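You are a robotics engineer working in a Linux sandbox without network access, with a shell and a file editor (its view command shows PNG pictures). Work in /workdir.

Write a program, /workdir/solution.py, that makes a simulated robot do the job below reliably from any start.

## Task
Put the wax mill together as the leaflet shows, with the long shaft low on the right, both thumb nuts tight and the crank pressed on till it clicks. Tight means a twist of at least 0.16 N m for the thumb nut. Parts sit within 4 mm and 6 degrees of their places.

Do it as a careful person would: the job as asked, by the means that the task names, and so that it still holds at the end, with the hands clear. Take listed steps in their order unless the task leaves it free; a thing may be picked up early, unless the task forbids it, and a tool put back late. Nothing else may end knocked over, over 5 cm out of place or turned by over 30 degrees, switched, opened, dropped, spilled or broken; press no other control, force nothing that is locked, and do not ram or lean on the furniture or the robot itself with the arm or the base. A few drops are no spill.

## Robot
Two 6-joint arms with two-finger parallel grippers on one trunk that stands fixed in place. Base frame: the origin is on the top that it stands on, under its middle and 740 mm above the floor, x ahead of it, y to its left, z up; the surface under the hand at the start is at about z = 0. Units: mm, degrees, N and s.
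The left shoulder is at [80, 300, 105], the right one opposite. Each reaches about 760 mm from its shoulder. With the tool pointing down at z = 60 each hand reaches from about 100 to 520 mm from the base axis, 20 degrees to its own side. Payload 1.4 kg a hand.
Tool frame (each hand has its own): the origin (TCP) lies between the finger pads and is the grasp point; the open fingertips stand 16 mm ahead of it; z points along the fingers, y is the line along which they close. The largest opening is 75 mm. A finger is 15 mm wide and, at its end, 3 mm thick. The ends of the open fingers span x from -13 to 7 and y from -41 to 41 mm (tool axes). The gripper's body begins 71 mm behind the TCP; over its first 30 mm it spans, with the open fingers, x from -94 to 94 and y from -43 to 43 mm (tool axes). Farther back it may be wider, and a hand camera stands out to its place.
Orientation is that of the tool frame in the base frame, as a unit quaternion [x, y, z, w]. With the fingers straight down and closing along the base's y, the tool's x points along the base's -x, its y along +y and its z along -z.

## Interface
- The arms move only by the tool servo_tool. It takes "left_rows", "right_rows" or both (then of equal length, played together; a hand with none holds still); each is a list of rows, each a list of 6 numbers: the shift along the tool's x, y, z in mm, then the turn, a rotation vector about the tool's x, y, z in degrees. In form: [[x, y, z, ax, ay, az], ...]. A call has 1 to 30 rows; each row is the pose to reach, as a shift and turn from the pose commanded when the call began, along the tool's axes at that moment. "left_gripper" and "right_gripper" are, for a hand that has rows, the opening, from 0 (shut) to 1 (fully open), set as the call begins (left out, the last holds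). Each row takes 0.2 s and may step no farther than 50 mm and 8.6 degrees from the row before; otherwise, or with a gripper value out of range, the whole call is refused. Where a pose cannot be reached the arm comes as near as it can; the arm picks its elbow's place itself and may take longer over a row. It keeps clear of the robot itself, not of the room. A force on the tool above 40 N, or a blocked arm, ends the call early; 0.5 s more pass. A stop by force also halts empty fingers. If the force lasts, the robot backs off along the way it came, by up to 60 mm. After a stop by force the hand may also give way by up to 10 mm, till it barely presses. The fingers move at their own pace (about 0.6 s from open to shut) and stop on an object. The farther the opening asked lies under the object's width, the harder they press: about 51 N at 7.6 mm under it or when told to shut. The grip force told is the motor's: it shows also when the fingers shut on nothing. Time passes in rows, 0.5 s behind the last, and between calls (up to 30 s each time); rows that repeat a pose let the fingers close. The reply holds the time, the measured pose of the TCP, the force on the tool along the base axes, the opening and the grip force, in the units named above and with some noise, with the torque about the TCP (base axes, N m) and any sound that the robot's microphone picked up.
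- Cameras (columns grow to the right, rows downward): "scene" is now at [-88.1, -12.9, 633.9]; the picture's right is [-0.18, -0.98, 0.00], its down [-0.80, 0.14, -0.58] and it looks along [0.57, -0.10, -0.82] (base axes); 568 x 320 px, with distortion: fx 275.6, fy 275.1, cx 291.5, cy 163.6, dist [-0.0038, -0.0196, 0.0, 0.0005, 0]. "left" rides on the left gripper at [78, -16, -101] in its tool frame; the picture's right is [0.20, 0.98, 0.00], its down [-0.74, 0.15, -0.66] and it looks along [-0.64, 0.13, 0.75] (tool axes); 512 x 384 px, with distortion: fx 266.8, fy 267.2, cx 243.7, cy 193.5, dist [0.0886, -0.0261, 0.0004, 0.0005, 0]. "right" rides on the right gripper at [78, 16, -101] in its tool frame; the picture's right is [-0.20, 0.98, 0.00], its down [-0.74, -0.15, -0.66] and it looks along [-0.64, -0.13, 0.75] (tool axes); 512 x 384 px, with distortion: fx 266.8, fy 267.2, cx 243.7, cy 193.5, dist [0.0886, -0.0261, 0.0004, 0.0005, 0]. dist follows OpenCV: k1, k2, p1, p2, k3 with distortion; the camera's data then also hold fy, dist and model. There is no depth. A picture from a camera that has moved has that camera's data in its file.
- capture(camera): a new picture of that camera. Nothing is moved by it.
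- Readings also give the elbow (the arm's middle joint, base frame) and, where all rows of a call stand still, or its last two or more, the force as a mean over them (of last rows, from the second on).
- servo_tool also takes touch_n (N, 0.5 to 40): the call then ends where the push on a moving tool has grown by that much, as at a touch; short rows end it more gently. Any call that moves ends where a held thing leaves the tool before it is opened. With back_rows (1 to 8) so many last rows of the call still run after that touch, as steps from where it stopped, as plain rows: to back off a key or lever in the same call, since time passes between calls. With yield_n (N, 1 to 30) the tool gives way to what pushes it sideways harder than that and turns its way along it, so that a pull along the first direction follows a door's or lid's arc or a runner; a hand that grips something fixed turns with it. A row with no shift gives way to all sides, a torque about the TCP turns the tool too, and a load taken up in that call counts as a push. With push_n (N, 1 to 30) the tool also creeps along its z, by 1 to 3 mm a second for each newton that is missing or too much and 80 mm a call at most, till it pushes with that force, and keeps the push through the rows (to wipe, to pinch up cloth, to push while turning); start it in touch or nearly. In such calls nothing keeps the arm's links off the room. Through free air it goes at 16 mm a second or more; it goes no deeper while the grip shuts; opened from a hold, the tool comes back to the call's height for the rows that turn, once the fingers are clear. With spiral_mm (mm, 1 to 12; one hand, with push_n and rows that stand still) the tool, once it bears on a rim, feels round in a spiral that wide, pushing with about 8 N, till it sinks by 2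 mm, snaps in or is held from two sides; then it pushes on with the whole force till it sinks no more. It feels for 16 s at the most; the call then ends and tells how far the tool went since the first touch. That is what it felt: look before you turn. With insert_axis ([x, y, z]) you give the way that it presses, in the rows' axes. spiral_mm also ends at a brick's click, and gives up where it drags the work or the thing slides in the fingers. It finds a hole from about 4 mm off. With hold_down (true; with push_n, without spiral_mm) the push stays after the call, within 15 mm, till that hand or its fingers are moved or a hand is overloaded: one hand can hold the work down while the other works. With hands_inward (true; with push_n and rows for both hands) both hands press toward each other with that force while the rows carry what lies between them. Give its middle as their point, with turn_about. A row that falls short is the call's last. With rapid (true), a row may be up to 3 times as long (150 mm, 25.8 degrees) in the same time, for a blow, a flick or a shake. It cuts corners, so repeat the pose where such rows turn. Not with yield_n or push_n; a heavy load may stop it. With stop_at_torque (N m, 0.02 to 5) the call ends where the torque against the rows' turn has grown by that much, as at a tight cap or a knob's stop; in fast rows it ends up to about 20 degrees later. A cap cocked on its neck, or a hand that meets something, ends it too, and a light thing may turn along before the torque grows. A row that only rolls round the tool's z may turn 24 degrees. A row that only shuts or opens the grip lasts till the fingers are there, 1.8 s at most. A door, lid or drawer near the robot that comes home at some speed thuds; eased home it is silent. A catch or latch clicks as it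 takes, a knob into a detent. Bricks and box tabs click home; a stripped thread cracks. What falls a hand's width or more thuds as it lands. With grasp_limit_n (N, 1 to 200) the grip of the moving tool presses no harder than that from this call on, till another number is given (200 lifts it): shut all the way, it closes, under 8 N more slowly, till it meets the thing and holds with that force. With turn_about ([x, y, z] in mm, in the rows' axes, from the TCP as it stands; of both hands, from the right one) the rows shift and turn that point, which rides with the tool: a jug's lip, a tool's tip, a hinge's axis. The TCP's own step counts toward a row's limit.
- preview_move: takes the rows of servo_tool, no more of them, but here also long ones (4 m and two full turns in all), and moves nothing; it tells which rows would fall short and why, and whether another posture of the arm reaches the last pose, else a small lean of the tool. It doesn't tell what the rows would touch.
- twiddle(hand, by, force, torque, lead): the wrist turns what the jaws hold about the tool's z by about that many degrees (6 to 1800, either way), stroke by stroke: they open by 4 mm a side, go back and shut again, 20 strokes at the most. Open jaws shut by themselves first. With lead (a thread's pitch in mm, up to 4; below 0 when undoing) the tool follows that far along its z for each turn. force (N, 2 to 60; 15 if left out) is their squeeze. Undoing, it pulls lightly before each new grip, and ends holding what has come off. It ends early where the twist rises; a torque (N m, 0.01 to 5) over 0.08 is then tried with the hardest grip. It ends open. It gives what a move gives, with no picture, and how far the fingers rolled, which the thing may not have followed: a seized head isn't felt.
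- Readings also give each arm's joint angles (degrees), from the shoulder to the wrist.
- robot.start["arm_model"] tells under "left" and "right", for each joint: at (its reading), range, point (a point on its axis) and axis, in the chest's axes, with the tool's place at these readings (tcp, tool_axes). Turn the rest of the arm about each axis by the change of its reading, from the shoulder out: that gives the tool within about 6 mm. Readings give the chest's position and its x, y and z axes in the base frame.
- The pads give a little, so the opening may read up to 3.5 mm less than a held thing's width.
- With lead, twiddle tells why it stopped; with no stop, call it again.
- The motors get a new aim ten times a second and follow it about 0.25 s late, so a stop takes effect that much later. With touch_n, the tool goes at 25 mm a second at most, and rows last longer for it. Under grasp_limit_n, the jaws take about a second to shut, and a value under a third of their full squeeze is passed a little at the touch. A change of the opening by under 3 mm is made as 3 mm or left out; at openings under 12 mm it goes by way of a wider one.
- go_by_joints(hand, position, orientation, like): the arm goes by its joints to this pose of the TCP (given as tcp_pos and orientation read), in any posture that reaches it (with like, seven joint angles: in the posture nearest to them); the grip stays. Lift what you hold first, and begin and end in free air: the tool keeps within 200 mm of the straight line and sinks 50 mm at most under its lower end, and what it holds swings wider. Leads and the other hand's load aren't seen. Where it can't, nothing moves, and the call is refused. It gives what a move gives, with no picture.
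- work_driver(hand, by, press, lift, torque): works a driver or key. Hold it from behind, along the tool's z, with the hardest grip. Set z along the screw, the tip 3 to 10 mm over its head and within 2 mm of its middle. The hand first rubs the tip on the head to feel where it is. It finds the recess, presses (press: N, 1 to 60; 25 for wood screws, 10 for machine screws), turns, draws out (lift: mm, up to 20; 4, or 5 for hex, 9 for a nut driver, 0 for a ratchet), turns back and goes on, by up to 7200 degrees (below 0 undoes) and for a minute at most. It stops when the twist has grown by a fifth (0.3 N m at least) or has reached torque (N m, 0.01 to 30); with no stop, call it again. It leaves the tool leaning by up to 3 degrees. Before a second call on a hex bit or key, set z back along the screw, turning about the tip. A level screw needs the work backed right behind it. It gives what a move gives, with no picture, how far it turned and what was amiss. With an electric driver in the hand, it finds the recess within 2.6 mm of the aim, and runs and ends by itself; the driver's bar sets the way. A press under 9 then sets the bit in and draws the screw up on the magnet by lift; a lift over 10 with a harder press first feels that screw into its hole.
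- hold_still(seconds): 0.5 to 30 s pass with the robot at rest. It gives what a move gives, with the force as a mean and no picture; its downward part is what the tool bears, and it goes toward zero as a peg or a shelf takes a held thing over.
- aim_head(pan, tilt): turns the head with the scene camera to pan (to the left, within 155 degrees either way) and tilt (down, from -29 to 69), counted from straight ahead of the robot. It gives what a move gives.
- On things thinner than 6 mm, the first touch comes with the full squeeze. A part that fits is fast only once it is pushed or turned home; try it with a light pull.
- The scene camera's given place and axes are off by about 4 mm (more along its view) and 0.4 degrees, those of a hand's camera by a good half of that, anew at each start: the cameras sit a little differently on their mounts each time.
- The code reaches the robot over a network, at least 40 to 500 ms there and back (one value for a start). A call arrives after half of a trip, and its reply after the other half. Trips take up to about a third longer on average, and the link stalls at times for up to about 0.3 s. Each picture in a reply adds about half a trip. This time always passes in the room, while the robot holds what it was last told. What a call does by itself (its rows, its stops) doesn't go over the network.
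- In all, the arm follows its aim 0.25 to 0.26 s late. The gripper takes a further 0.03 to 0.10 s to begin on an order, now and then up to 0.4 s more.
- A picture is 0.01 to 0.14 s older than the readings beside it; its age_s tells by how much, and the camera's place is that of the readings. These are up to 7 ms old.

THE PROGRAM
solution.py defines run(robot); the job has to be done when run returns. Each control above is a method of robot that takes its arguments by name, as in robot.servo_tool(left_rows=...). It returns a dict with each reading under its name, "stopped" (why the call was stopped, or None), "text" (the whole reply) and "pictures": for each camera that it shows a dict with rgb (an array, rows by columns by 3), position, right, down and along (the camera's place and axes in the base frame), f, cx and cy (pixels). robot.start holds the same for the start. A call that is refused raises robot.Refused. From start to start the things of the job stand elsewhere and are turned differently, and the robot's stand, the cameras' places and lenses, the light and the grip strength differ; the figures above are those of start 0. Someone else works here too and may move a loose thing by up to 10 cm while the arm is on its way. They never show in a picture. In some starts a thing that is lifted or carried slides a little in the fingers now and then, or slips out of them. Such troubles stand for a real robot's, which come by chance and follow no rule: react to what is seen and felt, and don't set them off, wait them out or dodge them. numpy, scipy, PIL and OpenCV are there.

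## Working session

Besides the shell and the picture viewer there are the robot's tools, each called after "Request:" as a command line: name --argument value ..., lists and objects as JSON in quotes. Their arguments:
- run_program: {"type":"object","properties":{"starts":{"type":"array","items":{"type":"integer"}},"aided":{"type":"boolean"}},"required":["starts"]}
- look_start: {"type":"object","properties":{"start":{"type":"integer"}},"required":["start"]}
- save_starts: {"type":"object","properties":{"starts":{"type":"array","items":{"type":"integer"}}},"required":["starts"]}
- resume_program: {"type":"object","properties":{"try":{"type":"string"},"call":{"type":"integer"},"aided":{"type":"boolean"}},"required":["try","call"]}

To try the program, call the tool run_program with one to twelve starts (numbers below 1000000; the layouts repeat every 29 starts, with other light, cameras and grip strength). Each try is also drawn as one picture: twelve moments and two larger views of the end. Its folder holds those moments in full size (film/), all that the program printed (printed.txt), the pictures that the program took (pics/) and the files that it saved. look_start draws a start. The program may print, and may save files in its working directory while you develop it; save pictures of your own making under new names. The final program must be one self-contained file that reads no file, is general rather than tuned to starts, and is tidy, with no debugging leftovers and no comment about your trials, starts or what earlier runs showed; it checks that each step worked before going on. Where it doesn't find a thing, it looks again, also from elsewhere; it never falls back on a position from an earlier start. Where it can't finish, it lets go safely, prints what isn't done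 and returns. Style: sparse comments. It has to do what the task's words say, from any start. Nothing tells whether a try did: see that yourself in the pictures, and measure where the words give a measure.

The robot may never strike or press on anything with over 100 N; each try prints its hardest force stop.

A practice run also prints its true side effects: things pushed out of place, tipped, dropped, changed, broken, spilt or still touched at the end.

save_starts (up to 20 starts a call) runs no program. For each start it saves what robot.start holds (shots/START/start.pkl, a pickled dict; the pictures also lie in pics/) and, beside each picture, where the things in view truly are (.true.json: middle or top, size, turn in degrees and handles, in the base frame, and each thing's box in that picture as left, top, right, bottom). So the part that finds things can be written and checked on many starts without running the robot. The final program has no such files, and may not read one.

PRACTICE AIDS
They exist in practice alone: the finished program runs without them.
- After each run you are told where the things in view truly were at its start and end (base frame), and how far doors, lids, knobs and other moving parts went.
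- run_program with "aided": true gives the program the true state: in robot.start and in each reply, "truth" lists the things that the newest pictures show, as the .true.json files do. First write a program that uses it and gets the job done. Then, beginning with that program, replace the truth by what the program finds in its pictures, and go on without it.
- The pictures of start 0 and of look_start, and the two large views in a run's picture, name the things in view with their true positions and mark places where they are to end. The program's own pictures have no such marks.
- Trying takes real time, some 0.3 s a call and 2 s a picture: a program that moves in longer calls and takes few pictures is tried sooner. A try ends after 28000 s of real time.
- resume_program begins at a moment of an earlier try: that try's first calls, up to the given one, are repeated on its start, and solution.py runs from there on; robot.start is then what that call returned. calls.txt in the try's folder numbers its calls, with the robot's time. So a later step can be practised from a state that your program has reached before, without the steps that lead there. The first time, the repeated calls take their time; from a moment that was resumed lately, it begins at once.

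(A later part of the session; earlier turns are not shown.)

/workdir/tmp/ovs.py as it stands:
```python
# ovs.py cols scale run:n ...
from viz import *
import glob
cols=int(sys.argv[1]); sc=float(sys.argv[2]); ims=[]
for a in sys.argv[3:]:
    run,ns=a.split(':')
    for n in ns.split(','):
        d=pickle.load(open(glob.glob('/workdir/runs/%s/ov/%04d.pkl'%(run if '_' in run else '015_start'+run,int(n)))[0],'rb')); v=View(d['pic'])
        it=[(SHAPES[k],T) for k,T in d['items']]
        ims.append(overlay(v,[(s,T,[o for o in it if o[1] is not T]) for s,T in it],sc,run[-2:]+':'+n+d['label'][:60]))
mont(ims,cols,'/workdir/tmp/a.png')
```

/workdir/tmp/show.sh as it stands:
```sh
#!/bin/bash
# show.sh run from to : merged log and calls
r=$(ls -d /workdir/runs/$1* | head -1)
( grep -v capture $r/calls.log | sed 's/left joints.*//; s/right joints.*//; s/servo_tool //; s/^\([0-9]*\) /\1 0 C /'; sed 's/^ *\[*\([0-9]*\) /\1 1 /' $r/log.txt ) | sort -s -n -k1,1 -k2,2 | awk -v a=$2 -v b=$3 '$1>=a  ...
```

```bash
cd /workdir; bash tmp/show.sh 019_start0 205 226 "frame sh" | cut -c1-170; grep "add bridge" runs/019_start0/log.txt; bash tmp/show.sh 019_start0 327 345 "frame sh\| C " | cut -c1-170|head -12; ./py tmp/ovs.py 3 1 019_start0:213,217,220,224,251,267
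```

```text
205  r bridge sh0.81 len1824 d[ 1. 1.8 -0.1 -0.1 -0. 0.2] sd[0.3 0.2 0.1 0.1 0.2 0.3]
206  C 393.3 right_rows=1 | [443.4, -313.3, 17.5] F[-2.3, 0.0, -0.1] M[-0.03, 0.02, 0.03] o75.0 g0
207  C 394.9 right_rows=1 grasp_limit_n=200 right_gripper=0.0 | [443.3, -313.4, 17.6] F[-0.4, 0.8, -0.5] M[0.0, -0.02, 0.01] o59.7 g51
208  C 396.1 right_rows=2 | [437.3, -313.4, 42.0] F[0.1, -0.2, -3.9] M[0.01, -0.03, -0.01] o59.7 g51
209  track bridge True r:73/74/74 moved [ 0.3 0.1 -0.5 -0. -0.2 -0.2]
209  396s] held bridge at [ 92.1 -264.2 23. ] miss [ 0. 1.5 -0.3] TRUE [ 92. -264. 37.] yaw 90.0 tilt 2 err [ 3.8 0.9 -0.3]
209  396s] plan bridge right w 59 pad [ 0.6 -0.1 21. ] z [0.64, 0.0, -0.77] final c0.0
209  396s] route bridge low len 499 high 317 max 208 minx 358 t 0.2
210  C 401.6 right_rows=25 | [474.3, -184.9, 214.7] F[-0.8, -0.6, 0.5] M[0.0, 0.06, 0.02] o0.0 g39 heard: thud stopped in row 15 (right hand): the held thing left the too
210  402s] TROUBLE the bridge slipped out of the fingers ['travel', 'run_free', 'play', 'call']
211  C 404.4 right_rows=10 | [268.6, -360.2, 309.7] F[0.4, -0.4, 1.1] M[-0.04, -0.03, -0.06] o0.0 g39
212  C 405.7 aim_head pan=-12 tilt=50
213  track bridge True s:71 moved [-0.5 0.1 -0. 0. 0. -0.4]
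213  406s] add bridge [ 495. -173.1] -1 up [0. 0. 1.] True
213  406s] plan bridge right w 13.6 pad [ 0. 0. 20.] z [0.0, 0.71, -0.71] final c0.0
214  C 411.9 right_rows=17 right_gripper=0.5 | [476.3, -220.4, 58.0] F[-0.7, -0.4, 0.7] M[-0.02, 0.03, 0.0] o38.1 g0
215  r bridge sh0.43 len1146 d[ 0. 0. 2.2 -0.4 -0.4 -0. ] sd[0.1 0.7 0.2 0.2 0.2 0.2]
215  412s] plan bridge right w 13.6 pad [ 0. 0. 20.] z [0.0, 0.71, -0.71] final c0.0
216  C 416.8 right_rows=2 right_gripper=0.5 | [468.7, -280.8, 61.0] F[-3.0, 1.8, -0.1] M[0.01, 0.0, -0.04] o38.1 g0
217  417s] TROUBLE the bridge is not where it was ['fetch', 'pick', 'stays', 'confirm']
218  C 422.5 right_rows=17 | [268.7, -361.6, 311.2] F[1.1, -0.8, 0.6] M[0.03, 0.02, 0.06] o38.1 g0
219  C 423.8 aim_head pan=-12 tilt=50
220  track bridge True s:72 moved [ 0.3 -0. 0. 0. 0. 0.1]
220  424s] add bridge [ 495.3 -173. ] -1 up [0. 0. 1.] True
220  424s] plan bridge right w 13.6 pad [ 0. 0. 20.] z [0.0, 0.71, -0.71] final c0.0
221  C 429.9 right_rows=17 right_gripper=0.5 | [479.9, -221.7, 60.5] F[-5.8, 0.9, -0.8] M[-0.09, -0.01, -0.04] o38.1 g0
222  r bridge sh0.37 len694 d[-5.7 2.2 -0.5 0.2 0.1 -2.1] sd[0.2 0.5 0.3 0.2 0.2 0.2]
223  C 434.3 right_rows=4 | [480.3, -182.0, 28.8] F[2.6, -3.8, 10.2] M[0.0, 0.12, 0.14] o38.1 g0
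224  434s] TROUBLE the bridge is not where it was ['fetch', 'pick', 'stays', 'confirm']
225  C 440.3 right_rows=4 | [472.1, -217.0, 52.0] F[4.4, 0.0, -0.4] M[0.04, -0.01, -0.01] o38.1 g0
226  C 444.5 right_rows=17 | [267.5, -360.7, 309.5] F[0.1, 1.4, 2.6] M[-0.04, 0.06, -0.01] o38.1 g0
[4 7s] add bridge [ 445.1 -310.8] -1 up [0. 0. 1.] True
[213 406s] add bridge [ 495.  -173.1] -1 up [0. 0. 1.] True
[220 424s] add bridge [ 495.3 -173. ] -1 up [0. 0. 1.] True
[228 446s] add bridge [ 499.2 -165.8] -2 up [ 0. -0.  1.] False
[230 451s] add bridge [ 488.2 -169.3] 4 up [ 0. -0.  1.] False
[232 455s] add bridge [ 491.4 -159. ] -1 up [-0. -0.  1.] False
[234 460s] add bridge [ 544.1 -234.1] 83 up [-0. -0.  1.] False
[236 465s] add bridge [ 493.2 -161.6] 176 up [ 0. -0.  1.] True
[255 511s] add bridge [ 501.1 -159.9] -3 up [ 0. -0.  1.] False
[257 514s] add bridge [ 492.9 -164.2] -4 up [-0.  0.  1.] False
[259 518s] add bridge [ 498.2 -154.4] 177 up [ 0. -0.  1.] False
[261 522s] add bridge [ 504.7 -171.4] 171 up [-0. -0.  1.] False
[263 527s] add bridge [ 496.2 -155.4] 174 up [ 0. -0.  1.] True
[271 550s] add bridge [ 503.4 -156.4] -5 up [-0. -0.  1.] False
[273 553s] add bridge [ 497.7 -160.2] -9 up [ 0. -0.  1.] False
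[275 557s] add bridge [ 498.  -149.6] -5 up [ 0. -0.  1.] False
[277 562s] add bridge [ 546.9 -230.8] 80 up [-0.  0.  1.] False
[279 566s] add bridge [ 500.2 -152.7] 172 up [-0. -0.  1.] True
[287 589s] add bridge [ 504.1 -155. ] -6 up [-0.  0.  1.] False
[289 592s] add bridge [ 498.1 -158.3] -10 up [ 0. -0.  1.] False
[293 601s] add bridge [ 547.1 -227.6] 79 up [-0.  0.  1.] False
[295 606s] add bridge [ 501.2 -151. ] -9 up [ 0. -0.  1.] True
[303 630s] add bridge [ 506.4 -153.1] -7 up [-0.  0.  1.] False
[305 636s] add bridge [ 500.8 -156.8] -10 up [-0.  0.  1.] False
[309 645s] add bridge [ 548.1 -224.7] 79 up [ 0. -0.  1.] False
[311 650s] add bridge [ 501.9 -149.2] -9 up [ 0. -0.  1.] True
[330 695s] add bridge [ 506.3 -149.4] -12 up [-0.  0.  1.] False
[332 698s] add bridge [ 502.2 -153.5] -14 up [-0. -0.  1.] False
[338 711s] add bridge [ 505.8 -147.9] -12 up [-0. -0.  1.] True
330  695s] add bridge [ 506.3 -149.4] -12 up [-0. 0. 1.] False
332  698s] add bridge [ 502.2 -153.5] -14 up [-0. -0. 1.] False
338  track bridge True r:65 moved [ 0. 0.2 0. -0. 0. -0. ]
338  711s] add bridge [ 505.8 -147.9] -12 up [-0. -0. 1.] True
338  711s] plan bridge right w 13.6 pad [ 0. 0. 20.] z [0.0, 0.71, -0.71] final c0.0
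340  r bridge sh0.36 len679 d[-0.3 -0.7 -0. 0.1 0. -0.4] sd[0.2 0.5 0.3 0.2 0.2 0.2]
342  r bridge sh0.31 len858 d[-0.5 1. -0.7 -0. 0.2 -0.5] sd[0.2 0.2 0.2 0.1 0.1 0.2]
```

View /workdir/tmp/a.png

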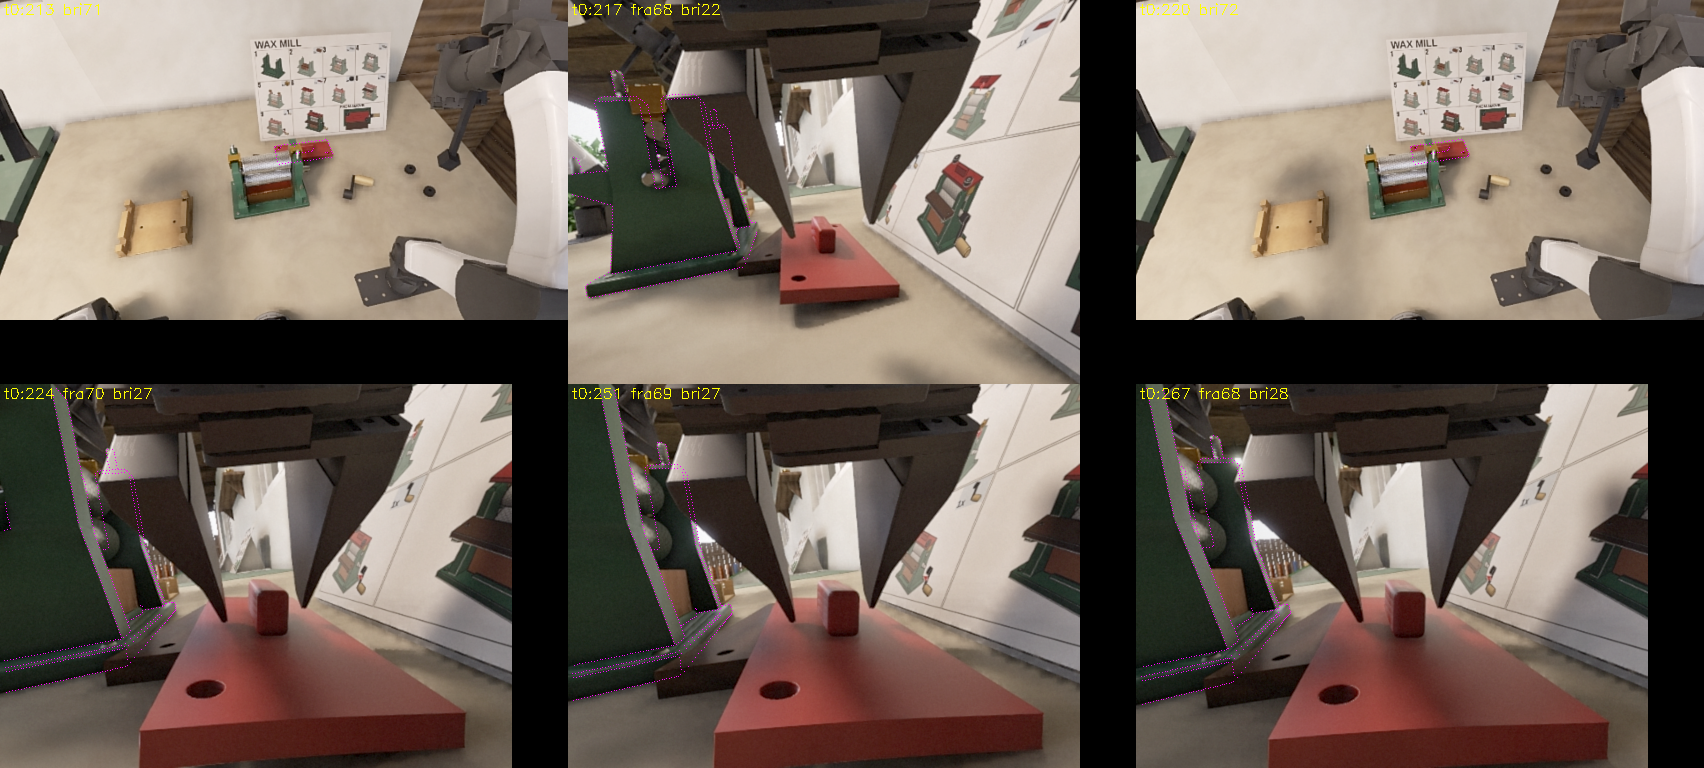

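```bash
cd /workdir && ls && wc -l src/*.py dev/*.py && ls runs | tail -20 && cat py
```

```text
dev
pics
py
runs
shots
solution.py
src
start0
tmp
   101 src/a_geom.py
   105 src/b_shape.py
   145 src/c_parts.py
   203 src/d_vision.py
    53 src/e_arm.py
   229 src/f_world.py
   236 src/g_motion.py
   317 src/h_plan.py
   236 src/i_find.py
   201 src/j_hands.py
   344 src/k_job.py
    47 dev/bot.py
    61 dev/dims.py
    67 dev/exp1.py
    21 dev/exp2.py
    22 dev/exp3.py
    19 dev/fake.py
   148 dev/harness.py
    33 dev/kfit.py
    45 dev/kin.py
    13 dev/layout.py
    60 dev/par.py
    25 dev/viz.py
  2731 total
015_start3
015_start4
015_start5
015_start7
016_start13
017_start18
018_start0
018_start6
019_start0
019_start1
019_start12
019_start17
019_start19
019_start2
019_start3
019_start4
019_start5
019_start7
019_start8
019_start9
#!/bin/bash
export OMP_NUM_THREADS=1 OPENBLAS_NUM_THREADS=1 PYTHONPATH=/workdir/dev:/workdir/src:/workdir/tmp:$PYTHONPATH
exec python3 "$@"
```

```bash
cd /workdir && cat src/a_geom.py src/b_shape.py src/c_parts.py
```

```text
"""Assembles the wax mill with two arms, guided by model edges fitted to the camera pictures."""
import contextlib
import dataclasses
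import functools
import itertools

import cv2
import numpy as np
from scipy import ndimage
from scipy.spatial import ConvexHull
from scipy.spatial.transform import Rotation

HANDS = ("left", "right")
EX, EY, EZ = np.eye(3)
inv, norm = np.linalg.inv, np.linalg.norm


# ---------------------------------------------------------------- geometry

def skew(v):
    return np.array([[0, -v[2], v[1]], [v[2], 0, -v[0]], [-v[1], v[0], 0.0]])


def rot(v):
    """Rotation matrix of a rotation vector in degrees."""
    v = np.radians(v)
    a = np.sqrt(v @ v)
    if a < 1e-12:
        return np.eye(3)
    k = skew(v / a)
    return np.eye(3) + np.sin(a) * k + (1 - np.cos(a)) * k @ k


def rotvec(R):
    return np.degrees(cv2.Rodrigues(np.ascontiguousarray(R[:3, :3]))[0].ravel())


def pose(p=(0, 0, 0), R=None):
    T = np.eye(4)
    T[:3, 3] = p
    if R is not None:
        T[:3, :3] = R
    return T


def flat(x, y, z=0.0, yaw=0.0):
    return pose((x, y, z), rot(EZ * yaw))


def twist(d):
    return pose(d[:3], rot(np.asarray(d[3:], float)))


def untwist(T):
    return np.r_[T[:3, 3], rotvec(T)]


def apply(T, X):
    return np.asarray(X, float) @ T[:3, :3].T + T[:3, 3]


def shifted(T, v):
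    return pose(v) @ T


def turned(T, v, about):
    R = rot(np.asarray(v, float))
    return pose(about - R @ about, R) @ T


def adjoint(T):
    """Carries a small motion (mm, degrees) given in frame T over to T's parent."""
    R = T[:3, :3]
    return np.block([[R, skew(T[:3, 3]) @ R * np.pi / 180], [np.zeros((3, 3)), R]])


def spread(sigmas, T=np.eye(4)):
    A = adjoint(T)
    return A @ np.diag(np.square(sigmas, dtype=float)) @ A.T


def planar(T, shift, turn):
    """The doubt, in its own axes, of a pose that can only slide and turn on the table."""
    return spread([shift, shift, 0.1, 0.1, 0.1, turn], pose(R=T[:3, :3].T))


def yaw_of(T):
    return np.degrees(np.arctan2(T[1, 0], T[0, 0]))


def wrap(a, period=360.0):
    return (a + period / 2) % period - period / 2


def tool_axes(yaw, pitch, roll=0.0):
    """Fingers down, leaning by pitch toward the heading yaw, the camera trailing."""
    return rot(EZ * yaw) @ rot(EX * roll) @ rot(-EY * pitch) @ np.diag([-1.0, 1, -1])


def between(A, B, t):
    return pose(A[:3, 3] + t * (B[:3, 3] - A[:3, 3]), rot(t * rotvec(B @ inv(A))) @ A[:3, :3])
from a_geom import *


# ---------------------------------------------------------------- shapes

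def box(x, y, z):
    return np.array(list(itertools.product(x, y, z)), float)


def prism(outline, span, axis):
    """An outline in the two other axes, drawn out along one axis."""
    return np.array([np.insert(np.array(p, float), axis, s) for s in span for p in outline])


def lathe(profile, axis, at=(0, 0, 0), n=24):
    """Rings (radius, place on the axis) turned about an axis."""
    a = np.arange(n) * 2 * np.pi / n
    return np.vstack([prism(np.c_[r * np.cos(a), r * np.sin(a)], [s], axis) for r, s in profile]) + at


def mirrored(V, axis):
    return V * (1 - 2 * np.eye(3)[axis])


def in_box(columns, low, high):
    """The indices of the points, given as columns, that lie between two corners."""
    return np.flatnonzero(((columns > low[:, None]) & (columns < high[:, None])).all(0))


class Shape:
    """A union of convex pieces (material, corners), with drawn rings (material, corners, normal)."""

    def __init__(self, pieces, rings=()):
        self.pieces = pieces
        planes, first, material, group, edges, corners = [], [], [], [], [], []
        for name, V in pieces:
            hull = ConvexHull(V)
            eq = hull.equations
            same = np.abs((eq[:, None] - eq[None]) * [30, 30, 30, 1]).max(2) < 0.02
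            keep, face = np.unique(same.argmax(1), return_inverse=True)
            n0, v0 = len(planes), len(corners)
            smooth = np.arange(len(keep))
            for i, (tri, near) in enumerate(zip(hull.simplices, hull.neighbors)):
                for k, j in enumerate(near):
                    if face[i] < face[j]:
                        sharp = eq[i, :3] @ eq[j, :3] < 0.94
                        edges.append((*(np.delete(tri, k) + v0), face[i] + n0, face[j] + n0, sharp))
                        if not sharp:
                            smooth[smooth == smooth[face[j]]] = smooth[face[i]]
            first.append(n0)
            planes += list(eq[keep])
            group += list(smooth + n0)
            material += [name] * len(keep)
            corners += list(V)
        self.solid = len(planes)
        for name, V, n in rings:
            v0, f = len(corners), len(planes)
            edges += [(v0 + k, v0 + (k + 1) % len(V), f, f, 2) for k in range(len(V))]
            planes.append(np.r_[n, -np.dot(n, V[0])])
            material.append(name)
            corners += list(V)
        self.planes, self.first, self.group = np.array(planes), np.array(first), np.array(group)
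        self.material, self.edges, self.corners = np.array(material), np.array(edges, int), np.array(corners)
        self.low, self.high = self.corners.min(0), self.corners.max(0)
        self.spans = list(zip(first, first[1:] + [self.solid]))
        self.boxes = np.array([[V.min(0), V.max(0)] for _, V in pieces])

    def cast(self, origin, D):
        """Distance along each ray to the first face that it meets, and that face."""
        depth, face = np.full(len(D), np.inf), np.full(len(D), -1)
        D = np.where(np.abs(D) < 1e-9, 1e-9, D)
        for (a, b), bounds in zip(self.spans, self.boxes):
            t = (bounds - origin)[:, None] / D
            rays = np.flatnonzero(t.min(0).max(1) <= t.max(0).min(1))
            if not len(rays):
                continue
            P = self.planes[a:b]
            slope = D[rays] @ P[:, :3].T
            t = -(P[:, :3] @ origin + P[:, 3]) / np.where(slope == 0, 1e-12, slope)
            entry = np.where(slope < 0, t, -np.inf)
            t0 = entry.max(1)
            hit = (t0 < np.where(slope >= 0, t, np.inf).min(1)) & (t0 > 0) & (t0 < depth[rays])
            depth[rays[hit]], face[rays[hit]] = t0[hit], a + entry[hit].argmax(1)
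        return depth, face

    def distance(self, X, within=40.0):
        """A lower bound of each point's distance from the shape, negative inside it."""
        d, X = np.full(len(X), float(within)), np.ascontiguousarray(X.T)
        for (a, b), (low, high) in zip(self.spans, self.boxes):
            close = in_box(X, low - within, high + within)
            if len(close):
                P = self.planes[a:b]
                d[close] = np.minimum(d[close], (P[:, :3] @ X[:, close] + P[:, 3:]).max(0))
        return d

    def skin(self, step):
        """Points spread over the surface."""
        X = []
        for _, V in self.pieces:
            for a, b, c in V[ConvexHull(V).simplices]:
                n = int(max(norm(b - a), norm(c - a), norm(c - b)) / step * 1.5) + 1
                X += [a + (b - a) * i / n + (c - a) * j / n for i in range(n + 1) for j in range(n + 1 - i)]
        X = np.array(X)
        X = X[np.argsort(-norm(X - X.mean(0), axis=1))]
        return X[np.unique(np.round(X / step), axis=0, return_index=True)[1]]
from b_shape import *


# ---------------------------------------------------------------- the parts, in the mill's axes (x away, y left)

CHEEK_Y, STUD_X, PIN_X = 71.0, 24.0, -67.0
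BASE_TOP, SLOT_FOOT, BRACKET_TOP, CHEEK_TOP, STUD_TOP = 12.0, 82.0, 102.0, 165.0, 187.5
SHAFT_Z, BLOCK_Z, BRIDGE_Z, NUT_Z, SHOULDER_Y, HANDLE_X = 90.0, 142.0, 172.0, 180.0, -93.5, 57.7


def ring(radius, axis, at):
    return lathe([(radius, 0)], axis, at, 16)


def make_frame():
    prong = np.vstack([box((8.35, 40), (62, 80), (SLOT_FOOT, CHEEK_TOP - 4.5)), box((11.4, 37), (65, 77), [CHEEK_TOP])])
    side = [prism([(-52, BASE_TOP), (52, BASE_TOP), (40, SLOT_FOOT), (-40, SLOT_FOOT)], (62, 80), 1),
            prong, mirrored(prong, 0),
            prism([(-40, BRACKET_TOP), (-88, BRACKET_TOP), (-88, 95), (-40, 70)], (64, 78), 1)]
    rib = prism([(29.6, BASE_TOP), (36, BASE_TOP), (36, 19.5), (34, 19.5)], (-40, 40), 1)
    base = np.vstack([box((-59.3, 59.3), (-99.3, 99.3), (1.2, 10.3)), box((-57.8, 57.8), (-97.8, 97.8), (0, 11.8))])
    pieces = [("green", V) for V in [base, rib, mirrored(rib, 0), *side, *(mirrored(V, 1) for V in side)]]
    for s in (1, -1):
        pieces += [("steel", lathe([(3.8, CHEEK_TOP), (3.8, STUD_TOP)], 2, (s * STUD_X, s * CHEEK_Y, 0))),
                   ("steel", lathe([(3, BRACKET_TOP), (3, 113), (1.2, 117)], 2, (PIN_X, s * CHEEK_Y, 0)))]
    return Shape(pieces)


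def make_cradle():
    wall = [box((-70, 70), (63.6, 77.6), (3, 22))]
    wall += [box(x, (63.6, 77.6), (22, 36)) for x in ((-70, -54), (-36, 36), (54, 70))]
    return Shape([("wood", V) for V in [box((-69, 69), (-83.4, 83.4), (0, 3)), *wall, *(mirrored(V, 1) for V in wall)]])


def make_roller(long):
    pieces = [[(21.3, -56), (22, -55.3), (22, 55.3), (21.3, 56)], [(13, 56), (13, 59)], [(13, -56), (13, -59)],
              [(8, 59), (8, 81)], [(8, -59), (8, -81 - 12.5 * long)]]
    if long:
        pieces.append([(6, -93.5), (6, -106.5), (4.2, -109.5)])
    return Shape([("steel", lathe(p, 1)) for p in pieces])


def make_trough():
    side, end = box((26, 28.8), (-57.7, 57.7), (0, 46)), box((-26, 26), (54.9, 57.7), (0, 46))
    floor = box((-26, 26), (-54.9, 54.9), (0, 4))
    return Shape([("copper", V) for V in (side, mirrored(side, 0), end, mirrored(end, 1), floor)])


def make_block():
    flange = box((-12.75, 12.75), (9.65, 13.3), (6.1, 29.7))
    core = np.vstack([box((-8.1, 8.1), (-9.65, 9.65), (2.8, 29.7)), box((-5.7, 5.7), (-9.65, 9.65), [0])])
    return Shape([("brass", V) for V in (flange, mirrored(flange, 1), core)])


def make_bridge():
    grip = np.vstack([box((-6.5, 6.5), (-29, 29), (7.8, 25.5)), box((-4.3, 4.3), (-26.8, 26.8), [27.7])])
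    return Shape([("red", box((-34.8, 34.8), (-85.8, 85.8), (0, 7.8))), ("red", grip)],
                 [("red", ring(4.7, 2, (s * STUD_X, s * CHEEK_Y, 7.8)), EZ) for s in (1, -1)])


def make_board():
    return Shape([("brown", box((-23.85, 23.85), (-83.9, 83.9), (0, 11.7)))],
                 [("brown", ring(3.4, 2, (0, s * CHEEK_Y, 11.7)), EZ) for s in (1, -1)])


def make_nut():
    return Shape([("iron", lathe([(15, 5), (15, 17)], 2)), ("iron", lathe([(8.6, 0), (8.6, 5)], 2))],
                 [("iron", ring(4.2, 2, (0, 0, 17)), EZ)])


def make_crank():
    """Its origin is the mouth of the socket; the arm lies along x."""
    grip = lathe([(9.7, -24.8), (13, -31), (13, -70), (10.1, -74.8)], 1, (HANDLE_X, 0, 0))
    return Shape([("iron", lathe([(13, -24), (13, 0)], 1)), ("iron", box((10, 65), (-24, -18), (-7.7, 7.7))),
                  ("wood", grip)], [("iron", ring(7.6, 1, (0, 0, 0)), EY)])


def make_fingers(opening):
    layers = [box((7, -3.5), (0, 2.2), [15]), box((7, -29), (1.4, 6.6), [-13]), box((7, -64), (3.2, 23), [-47.5]),
              box((7, -96), (3.6, 25), (-54, -69))]
    return [("finger", (np.vstack(pair) + EY * opening / 2) * [1, s, 1])
            for s in (1, -1) for pair in zip(layers, layers[1:])]


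def plain(*pieces):
    return Shape([("robot", V) for V in pieces])


def make_hand(side):
    camera = box((-11, 11), (-11, 11), (-11, 11)) @ (rot(-EZ * side * 11.5) @ rot(-EY * 41)).T + (92.5, -side * 19, -118)
    stalk = np.r_[box([-20], (-side * 2, -side * 14), (-131, -120)), box([86], (-side * 13, -side * 23), (-129, -118))]
    return plain(PALM.corners, lathe([(31, -96), (31, -195)], 2, (-44, 0, 0), 8), stalk, camera)


SHAPES = dict(frame=make_frame(), cradle=make_cradle(), trough=make_trough(), long=make_roller(True),
              short=make_roller(False), block=make_block(), bridge=make_bridge(), board=make_board(), nut=make_nut(),
              crank=make_crank(), leaflet=Shape([("paper", prism([(-96, 0), (42, 265), (96, 0)], (-210, 210), 1))]))
IN_CRADLE = dict(long=pose((-45, 0, 30)), short=pose((45, 0, 30)))
SHAPES["rack"] = Shape(SHAPES["cradle"].pieces + [(name, apply(T, V)) for kind, T in IN_CRADLE.items()
                                                  for name, V in SHAPES[kind].pieces])
FINGERS = [Shape(make_fingers(0)[:3]), Shape(make_fingers(0)[3:])]
OPEN_FINGERS = Shape([make_fingers(75)[k] for k in (0, 1, 3, 4)])
SHAPES["tips"] = OPEN_FINGERS
PALM = plain(box((-92, 7), (-41, 41), (-96, -68)))
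HAND = {hand: make_hand(side) for hand, side in zip(HANDS, (1, -1))}
LINKS = [plain(box((-36, 36), (-36, 36), (-30, 200)), box((-45, 45), (-54, 54), (190, 305))),
         plain(prism([(-35, -30), (35, -30), (33, 280), (-33, 280), (-85, 0)], (-38, 38), 1)),
         plain(box((-48, 48), (-36, 36), (0, 105)))]
ARM_FOOT = plain(box((-38, 38), (-102, 102), (0, 5)), lathe([(39, 0), (39, 60), (48, 75), (48, 140)], 2, n=12))
# The room that the robot itself keeps free round an arm's foot.
FOOT_ZONE = plain(np.vstack([lathe([(26, 0), (26, 34), (22.5, 47), (13, 56.5), (1, 60)], 2, at, 12)
                             for at in box((-17, 17), (-93, 93), [0])]), lathe([(60, 0), (60, 180)], 2, n=12))
HEAD_POLE = plain(lathe([(58, 0), (58, 30)], 2, n=10), np.r_[box((-40, 40), (-40, 40), [30]), box((-190, -115), (-30, 30), [520])])


def fingers(opening):
    return [(FINGERS[0], pose((0, opening / 2, 0))), (FINGERS[1], pose((0, -opening / 2, 0)))]


# The sides that a part may lie on, as its axis that then points up, the proper one first.
SIDES = dict(block=(EZ, EX, EY, -EZ), nut=(EZ, EX, -EZ), trough=(EZ, EY, EX, -EZ), crank=(EZ, -EZ))
ROUND = dict(long=EY, short=EY, nut=EZ)


def middle(kind):
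    return (SHAPES[kind].low + SHAPES[kind].high) / 2


def lowest(kind, T):
    return apply(T, SHAPES[kind].corners)[:, 2].min()


def lying(kind, up=EZ):
    """The pose of a part that lies with one axis up and its middle over the origin."""
    T = pose(R=rot(90 * (np.cross(up, EZ) if up[2] == 0 else EX * (1 - up[2]))))
    return shifted(T, -np.r_[apply(T, middle(kind))[:2], lowest(kind, T)])


def on_table(kind, T):
    """The nearest pose in which a part rests on the table."""
    up, axis = T[2, :3], ROUND.get(kind, np.zeros(3))
    side = up * (1 - axis) if axis.any() and abs(up @ axis) < 0.7 else up * (np.abs(up) == np.abs(up).max())
    for _ in range(3):
        T = turned(T, np.degrees(np.cross(T[:3, :3] @ side / norm(side), EZ)), T[:3, 3])
    return shifted(T, -EZ * lowest(kind, T))
```

```bash
cd /workdir && cat src/d_vision.py src/e_arm.py
```

```text
from c_parts import *


# ---------------------------------------------------------------- pictures

# Bounds of log(red / green), log(blue / green) and log brightness, each against the table top's.
COLOURS = dict(green=[(-3, -0.15), (-0.7, 0.45), (-3.5, 0.4)],
               copper=[(0.35, 3), (-3, -0.3), (-3.5, 0.4)],
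               brass=[(0.08, 0.75), (-3, -0.38), (-3, 0.4)],
               red=[(0.55, 3), (-0.4, 0.6), (-3, 0.4)],
               brown=[(0.13, 0.6), (-0.45, 0.2), (-3, -0.6)],
               iron=[(-0.3, 0.12), (-0.1, 0.6), (-4, -0.75)],
               steel=[(-0.3, 0.08), (0.04, 0.6), (-1.2, 1)],
               wood=[(0.02, 0.45), (-0.8, -0.1), (-1.3, 0.5)])
SOFTNESS = np.array([0.03, 0.04, 0.1], np.float32)
PALLOR = np.array([2.2, 2.2, 1], np.float32)
SURE_COLOURS = ("green", "copper", "brass", "red", "brown", "iron")


def likeness(tint, material):
    low, high = np.array(COLOURS[material], np.float32).T
    room = (np.minimum(tint - low, high - tint) / SOFTNESS).min(-1)
    return 0.5 + 0.5 * np.tanh(room / 2)


class View:
    """One picture with its lens; poses given to it are in the camera's frame."""

    def __init__(self, picture):
        self.rgb = np.asarray(picture["rgb"], np.float32)
        self.size = np.array(self.rgb.shape[1::-1])
        self.f = np.array([picture["f"], picture.get("fy", picture["f"])])
        self.centre = np.array([picture["cx"], picture["cy"]])
        self.dist = np.array(picture.get("dist", np.zeros(5)), float)
        axes = np.c_[picture["right"], picture["down"], picture["along"]]
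        self.pose = pose(picture["position"], Rotation.from_matrix(axes).as_matrix())
        self.tone = cv2.GaussianBlur(np.sqrt(self.rgb + 6) * 16, (0, 0), 0.6)
        mix = np.array([[1, -1, 0], [0, -1, 1], [1 / 3, 1 / 3, 1 / 3]], np.float32)
        self.tint = cv2.transform(np.log(cv2.GaussianBlur(self.rgb, (0, 0), 0.7) + 3), mix)

    def project(self, X):
        xy = X[..., :2] / np.maximum(X[..., 2:], 1.0)
        r = np.minimum((xy ** 2).sum(-1, keepdims=True), 2.2)
        k1, k2, p1, p2, k3 = self.dist
        cross = 2 * xy[..., :1] * xy[..., 1:]
        xy = xy * (1 + r * (k1 + r * (k2 + r * k3))) + cross * [p1, p2] + (r + 2 * xy ** 2) * [p2, p1]
        return xy * self.f + self.centre

    def rays(self, uv):
        K = np.array([[self.f[0], 0, self.centre[0]], [0, self.f[1], self.centre[1]], [0, 0, 1]])
        xy = cv2.undistortPoints(np.asarray(uv, float).reshape(-1, 1, 2), K, self.dist)[:, 0]
        return np.c_[xy, np.ones(len(xy))]

    def inside(self, uv, margin=0):
        return ((uv >= margin) & (uv <= self.size - 1 - margin)).all(-1)

    def may_show(self, shape, T):
        X = apply(T, box(*zip(shape.low, shape.high)))
        slack = X[:, 2:] * (self.size / 2 + 40) / self.f
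        return not ((X[:, :2] > slack).all(0) | (X[:, :2] < -slack).all(0)).any() and X[:, 2].max() > 0

    def mask(self, bodies, materials=()):
        """Zero where none of the bodies is; else one, or the number of the listed material."""
        M = np.zeros(self.rgb.shape[:2], np.uint8)
        for shape, T in bodies:
            X = apply(T, shape.corners)
            uv, first = np.int32(np.round(np.clip(self.project(X), -2000, 2000) * 8)), 0
            for name, V in shape.pieces:
                own = slice(first, first + len(V))
                first += len(V)
                if X[own, 2].min() > 5 and (name in materials or not materials):
                    value = materials.index(name) + 1 if materials else 1
                    cv2.fillConvexPoly(M, cv2.convexHull(uv[own]), value, shift=3)
        return M

    @staticmethod
    def cast(bodies, D):
        """Depth, surface number, material and plane of what each ray meets first."""
        depth, surface = np.full(len(D), np.inf), np.full(len(D), -1)
        material, plane = np.full(len(D), "", "U8"), np.zeros((len(D), 4))
        for k, (shape, T) in enumerate(bodies):
            t, face = shape.cast(inv(T)[:3, 3], D @ T[:3, :3])
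            hit = t < depth
            face = face[hit]
            depth[hit], surface[hit] = t[hit], shape.group[face] + 1000 * k
            material[hit], plane[hit] = shape.material[face], shape.planes[face] @ inv(T)
        return depth, surface, material, plane

    def outline(self, shape, T, others=(), step=4.0, skip=()):
        """Points on the shape's visible edges, with the materials on both sides of each."""
        i, j, f, g, sharp = shape.edges.T
        front = shape.planes @ inv(T)[:, 3] > 0
        C = apply(T, shape.corners)
        use = (front[f] != front[g]) | (front[f] & (sharp > 0))
        use = np.flatnonzero(use & (np.minimum(C[i, 2], C[j, 2]) > 10) & ~np.isin(shape.material[f], skip))
        length = np.minimum(norm(self.project(C[i[use]]) - self.project(C[j[use]]), axis=1), 600)
        count = np.diff(np.r_[0, np.floor(np.cumsum(length) / step)]).astype(int)
        edge = np.repeat(use, count)
        t = np.concatenate([(np.arange(n) + 0.5) / max(n, 1) for n in count] + [[]])[:, None]
        X = C[i[edge]] * (1 - t) + C[j[edge]] * t
        uv = self.project(X)
        n = (self.project(X + 0.01 * (C[j[edge]] - C[i[edge]])) - uv)[:, ::-1] * [1, -1]
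        n /= norm(n, axis=1, keepdims=True) + 1e-12
        ok = self.inside(uv, 4)
        edge, t, X, uv, n = edge[ok], t[ok], X[ok], uv[ok], n[ok]
        if not len(X):
            return None
        D = X / X[:, 2:]
        side = np.c_[n / self.f, np.zeros(len(n))]
        rays = np.vstack([D + s * side for s in (0, -0.4, 0.4, -2.2, 2.2)])
        depth, surface, material, plane = (a.reshape(5, len(X), *a.shape[1:])
                                           for a in self.cast([(shape, T), *others], rays))
        ring = sharp[edge] == 2
        own = (surface[1:3] >= 0) & (surface[1:3] < 1000)
        crease = (plane[1, :, :3] * plane[2, :, :3]).sum(1) < 0.95
        differ = crease | (np.abs(plane[1, :, 3] - plane[2, :, 3]) > 8) | (material[1] != material[2])
        ok = (depth[0] > X[:, 2] - 0.7) & own.any(0) & (differ | ring)
        ok &= (depth[1:3].min(0) > X[:, 2] - 6) & (np.abs(depth[1:3] - X[:, 2]).min(0) < 8)
        ok &= (material[1] == material[3]) & (material[2] == material[4])
        lone = (surface[1] == surface[3]) & (surface[2] == surface[4])
        ok &= lone | (material[1] != material[2])
        if ok.sum() < 6:
            return None
        return dict(X=apply(inv(T), X[ok]), uv=uv[ok], n=n[ok], sides=material[1:3, ok], edge=edge[ok], t=t[ok],
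                    weight=np.where(lone[ok], 1.0, 0.4))

    def sample(self, image, uv):
        uv = uv.astype(np.float32)
        return cv2.remap(image, uv[..., 0], uv[..., 1], cv2.INTER_LINEAR, borderMode=cv2.BORDER_REPLICATE)

    def peaks(self, e, reach, count=6):
        """The places across each edge point that look most like that edge, and how much they do."""
        s = np.arange(-2 * reach - 5, 2 * reach + 6) / 2
        line = e["uv"][:, None] + s[:, None] * e["n"][:, None]
        along = e["n"][:, None, ::-1] * [1, -1]
        tone = sum(self.sample(self.tone, line + k * along) for k in (-1.2, 0, 1.2)) / 3
        step = tone[:, 5:-3] - tone[:, 3:-5]
        grey = step.mean(2, keepdims=True)
        S = np.sqrt(grey[..., 0] ** 2 + 2 * ((step - grey) ** 2).sum(2))
        worth = S ** 2 / (S ** 2 + 20)
        tint = self.sample(self.tint, line)
        for material in SURE_COLOURS:
            rows = np.flatnonzero((e["sides"] == material).any(0))
            if len(rows):
                p = likeness(tint[rows], material)
                pale = np.maximum(p, likeness(tint[rows] * PALLOR, material))
                a, b = (e["sides"][k, rows, None] == material for k in (0, 1))
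                fits = np.where(a, pale[:, :-8], 1 - 0.75 * p[:, :-8]) * np.where(b, pale[:, 8:], 1 - 0.75 * p[:, 8:])
                fits = np.where(a & b, np.maximum(fits, 0.6 * np.maximum(p[:, :-8], p[:, 8:])), fits)
                worth[rows] *= 0.1 + 0.9 * fits
        a, b, c = S[:, :-2], S[:, 1:-1], S[:, 2:]
        worth = np.where((b >= a) & (b > c) & self.inside(line[:, 5:-5], 1), worth[:, 1:-1], 0)
        place = s[5:-5] + np.clip(0.25 * (a - c) / np.minimum(a - 2 * b + c, -1e-6), -0.25, 0.25)
        best = np.argsort(-worth * (1 + 0.002 * b), 1)[:, :count]
        return np.take_along_axis(place, best, 1), np.take_along_axis(worth, best, 1)

    def slopes(self, e, T):
        """Pixels that each edge point moves across its edge for a small motion of the shape."""
        X = apply(T, e["X"])
        g = np.stack([((self.project(X + 0.01 * a) - self.project(X)) * e["n"]).sum(1) for a in T[:3, :3].T], 1) * 100
        return np.c_[g, np.cross(e["X"], g) * np.pi / 180]

    def fit(self, shape, T, cov, others=()):
        """Moves a shape, whose pose is known within cov, onto its edges.

        Returns the motion, its covariance, the share of the edges that was met and their length in pixels."""
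        firm, d, doubt = inv(cov), np.zeros(6), cov
        extent = np.ptp(np.clip(self.project(apply(T, shape.corners)), 0, self.size), axis=0).sum()
        step = float(np.clip(extent / 70, 1.5, 6))
        for turn in range(4):
            now = T @ twist(d)
            e = self.outline(shape, now, others, step)
            if e is None:
                return np.zeros(6), cov, 0.0, 0.0
            J = self.slopes(e, now)
            sigma = np.sqrt(((J @ doubt) * J).sum(1)).max()
            reach = int(np.clip(2.6 * sigma + 3, 4, 60))
            place, worth = self.peaks(e, reach, min(reach // 2 + 2, 9))
            weight = e["weight"] * min(step / 4, 40 / e["weight"].sum())
            moves = np.zeros((1, 6))
            if sigma > 1.5:
                moves = np.random.default_rng(turn).multivariate_normal(np.zeros(6), doubt * 1.3, 3000)
                moves[:300] *= 0.3
                s = np.arange(-reach, reach + 1)
                blur = np.clip(sigma / 5, 1.2, 3.5)
                table = (worth[..., None] * np.exp(-0.5 * ((s - place[..., None]) / blur) ** 2)).max(1)
                index = np.clip(np.rint(moves @ J.T).astype(int) + reach, 0, 2 * reach)
                score = table[np.arange(len(J)), index] @ weight - 0.2 * (((d + moves) @ firm) * (d + moves)).sum(1)
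                moves = moves[np.argsort(-score)[:24]]
            for width in np.geomspace(np.clip(sigma / 3, 1.2, 4), 0.7, 9):
                miss = place - (moves @ J.T)[..., None]
                near = worth * np.exp(-0.5 * (miss / width) ** 2)
                share = near / (near.sum(2, keepdims=True) + 0.2) * (weight / width ** 2)[:, None]
                H = (J.T * share.sum(2)[:, None]) @ J + firm
                pull = (share * miss).sum(2) @ J - (d + moves) @ firm
                moves = moves + np.linalg.solve(H, pull[..., None])[..., 0]
            met = (worth * np.exp(-0.5 * (place - (moves @ J.T)[..., None]) ** 2 / 1.2)).max(2)
            best = np.argmax(met @ weight - 0.2 * (((d + moves) @ firm) * (d + moves)).sum(1))
            d = untwist(twist(d) @ twist(moves[best]))
            doubt = 2 * inv(H[best]) + 0.01 * cov
            if turn and np.abs(J @ moves[best]).max() < 1:
                break
        return d, inv(H[best]), met[best] @ weight / weight.sum(), len(J) * step
from d_vision import *


# ---------------------------------------------------------------- arm geometry

UPPER_ARM, FOREARM, ELBOW_BEND, WRIST_LINK = 264.0, 252.3, 13.76, 74.1
SHOULDER = np.array([20.0, 105.0])
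TCP_OFFSET = np.array([44.2, 0, 166.2])
JOINT_LOW, JOINT_HIGH = np.array([[-146, -88, 2, -88, -88, -118], [146, 118, 175, 88, 88, 118]])


def spins(axis, angles):
    """Poses turned about one of the axes by each of the angles."""
    a = np.radians(angles)
    i, j = (axis + 1) % 3, (axis + 2) % 3
    T = np.tile(np.eye(4), np.shape(a) + (1, 1))
    T[..., i, i] = T[..., j, j] = np.cos(a)
    T[..., j, i], T[..., i, j] = np.sin(a), -np.sin(a)
    return T


def forward(base, q):
    """The poses of upper arm, forearm, wrist and tool."""
    tilt = np.cumsum(q[..., 1:4], -1) - [0, ELBOW_BEND, 0]
    links = spins(2, q[..., :1]) @ spins(1, tilt)
    tool = links[..., 2, :, :] @ spins(0, q[..., 4]) @ spins(2, q[..., 5])
    pan = np.radians(q[..., 0])
    at = np.stack([base[0] + SHOULDER[0] * np.cos(pan), base[1] + SHOULDER[0] * np.sin(pan), SHOULDER[1] + 0 * pan], -1)
    for k, length in enumerate((UPPER_ARM, FOREARM, WRIST_LINK)):
        links[..., k, :3, 3] = at
        at = at + length * links[..., k, :3, 2]
    tool[..., :3, 3] = at + tool[..., :3, :3] @ TCP_OFFSET
    return tool, links


def backward(base, T):
    """Joint angles of tool poses, and the room in degrees that is left to the nearest limit."""
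    x, y, z = np.moveaxis(T[..., :3, 3] - T[..., :3, :3] @ TCP_OFFSET - [*base, 0], -1, 0)
    pan = np.arctan2(y, x)
    c, s = np.cos(pan)[..., None], np.sin(pan)[..., None]
    out, across = c * T[..., 0, :3] + s * T[..., 1, :3], c * T[..., 1, :3] - s * T[..., 0, :3]
    tilt = np.arctan2(out[..., 2], T[..., 2, 2]) % (2 * np.pi)
    radius = np.hypot(x, y)
    r, z = radius - WRIST_LINK * np.sin(tilt) - SHOULDER[0], z - WRIST_LINK * np.cos(tilt) - SHOULDER[1]
    cosine = (r * r + z * z - UPPER_ARM ** 2 - FOREARM ** 2) / (2 * UPPER_ARM * FOREARM)
    bend = np.arccos(np.clip(cosine, -1, 1))
    lift = np.arctan2(r, z) - np.arctan2(FOREARM * np.sin(bend), UPPER_ARM + FOREARM * np.cos(bend))
    q = np.degrees(np.stack([pan, lift, bend, tilt - lift - bend, -np.arcsin(np.clip(across[..., 2], -1, 1)),
                             np.arctan2(across[..., 0], across[..., 1])], -1))
    q += np.array([0, 0, ELBOW_BEND, -ELBOW_BEND, 0, 0])
    room = np.minimum(q - JOINT_LOW, JOINT_HIGH - q).min(-1)
    unusual = np.minimum(np.minimum(np.degrees(bend) - 20, (radius - 60) / 3), 76 - np.abs(q[..., 4]))
    return q, np.minimum(room, unusual)
```

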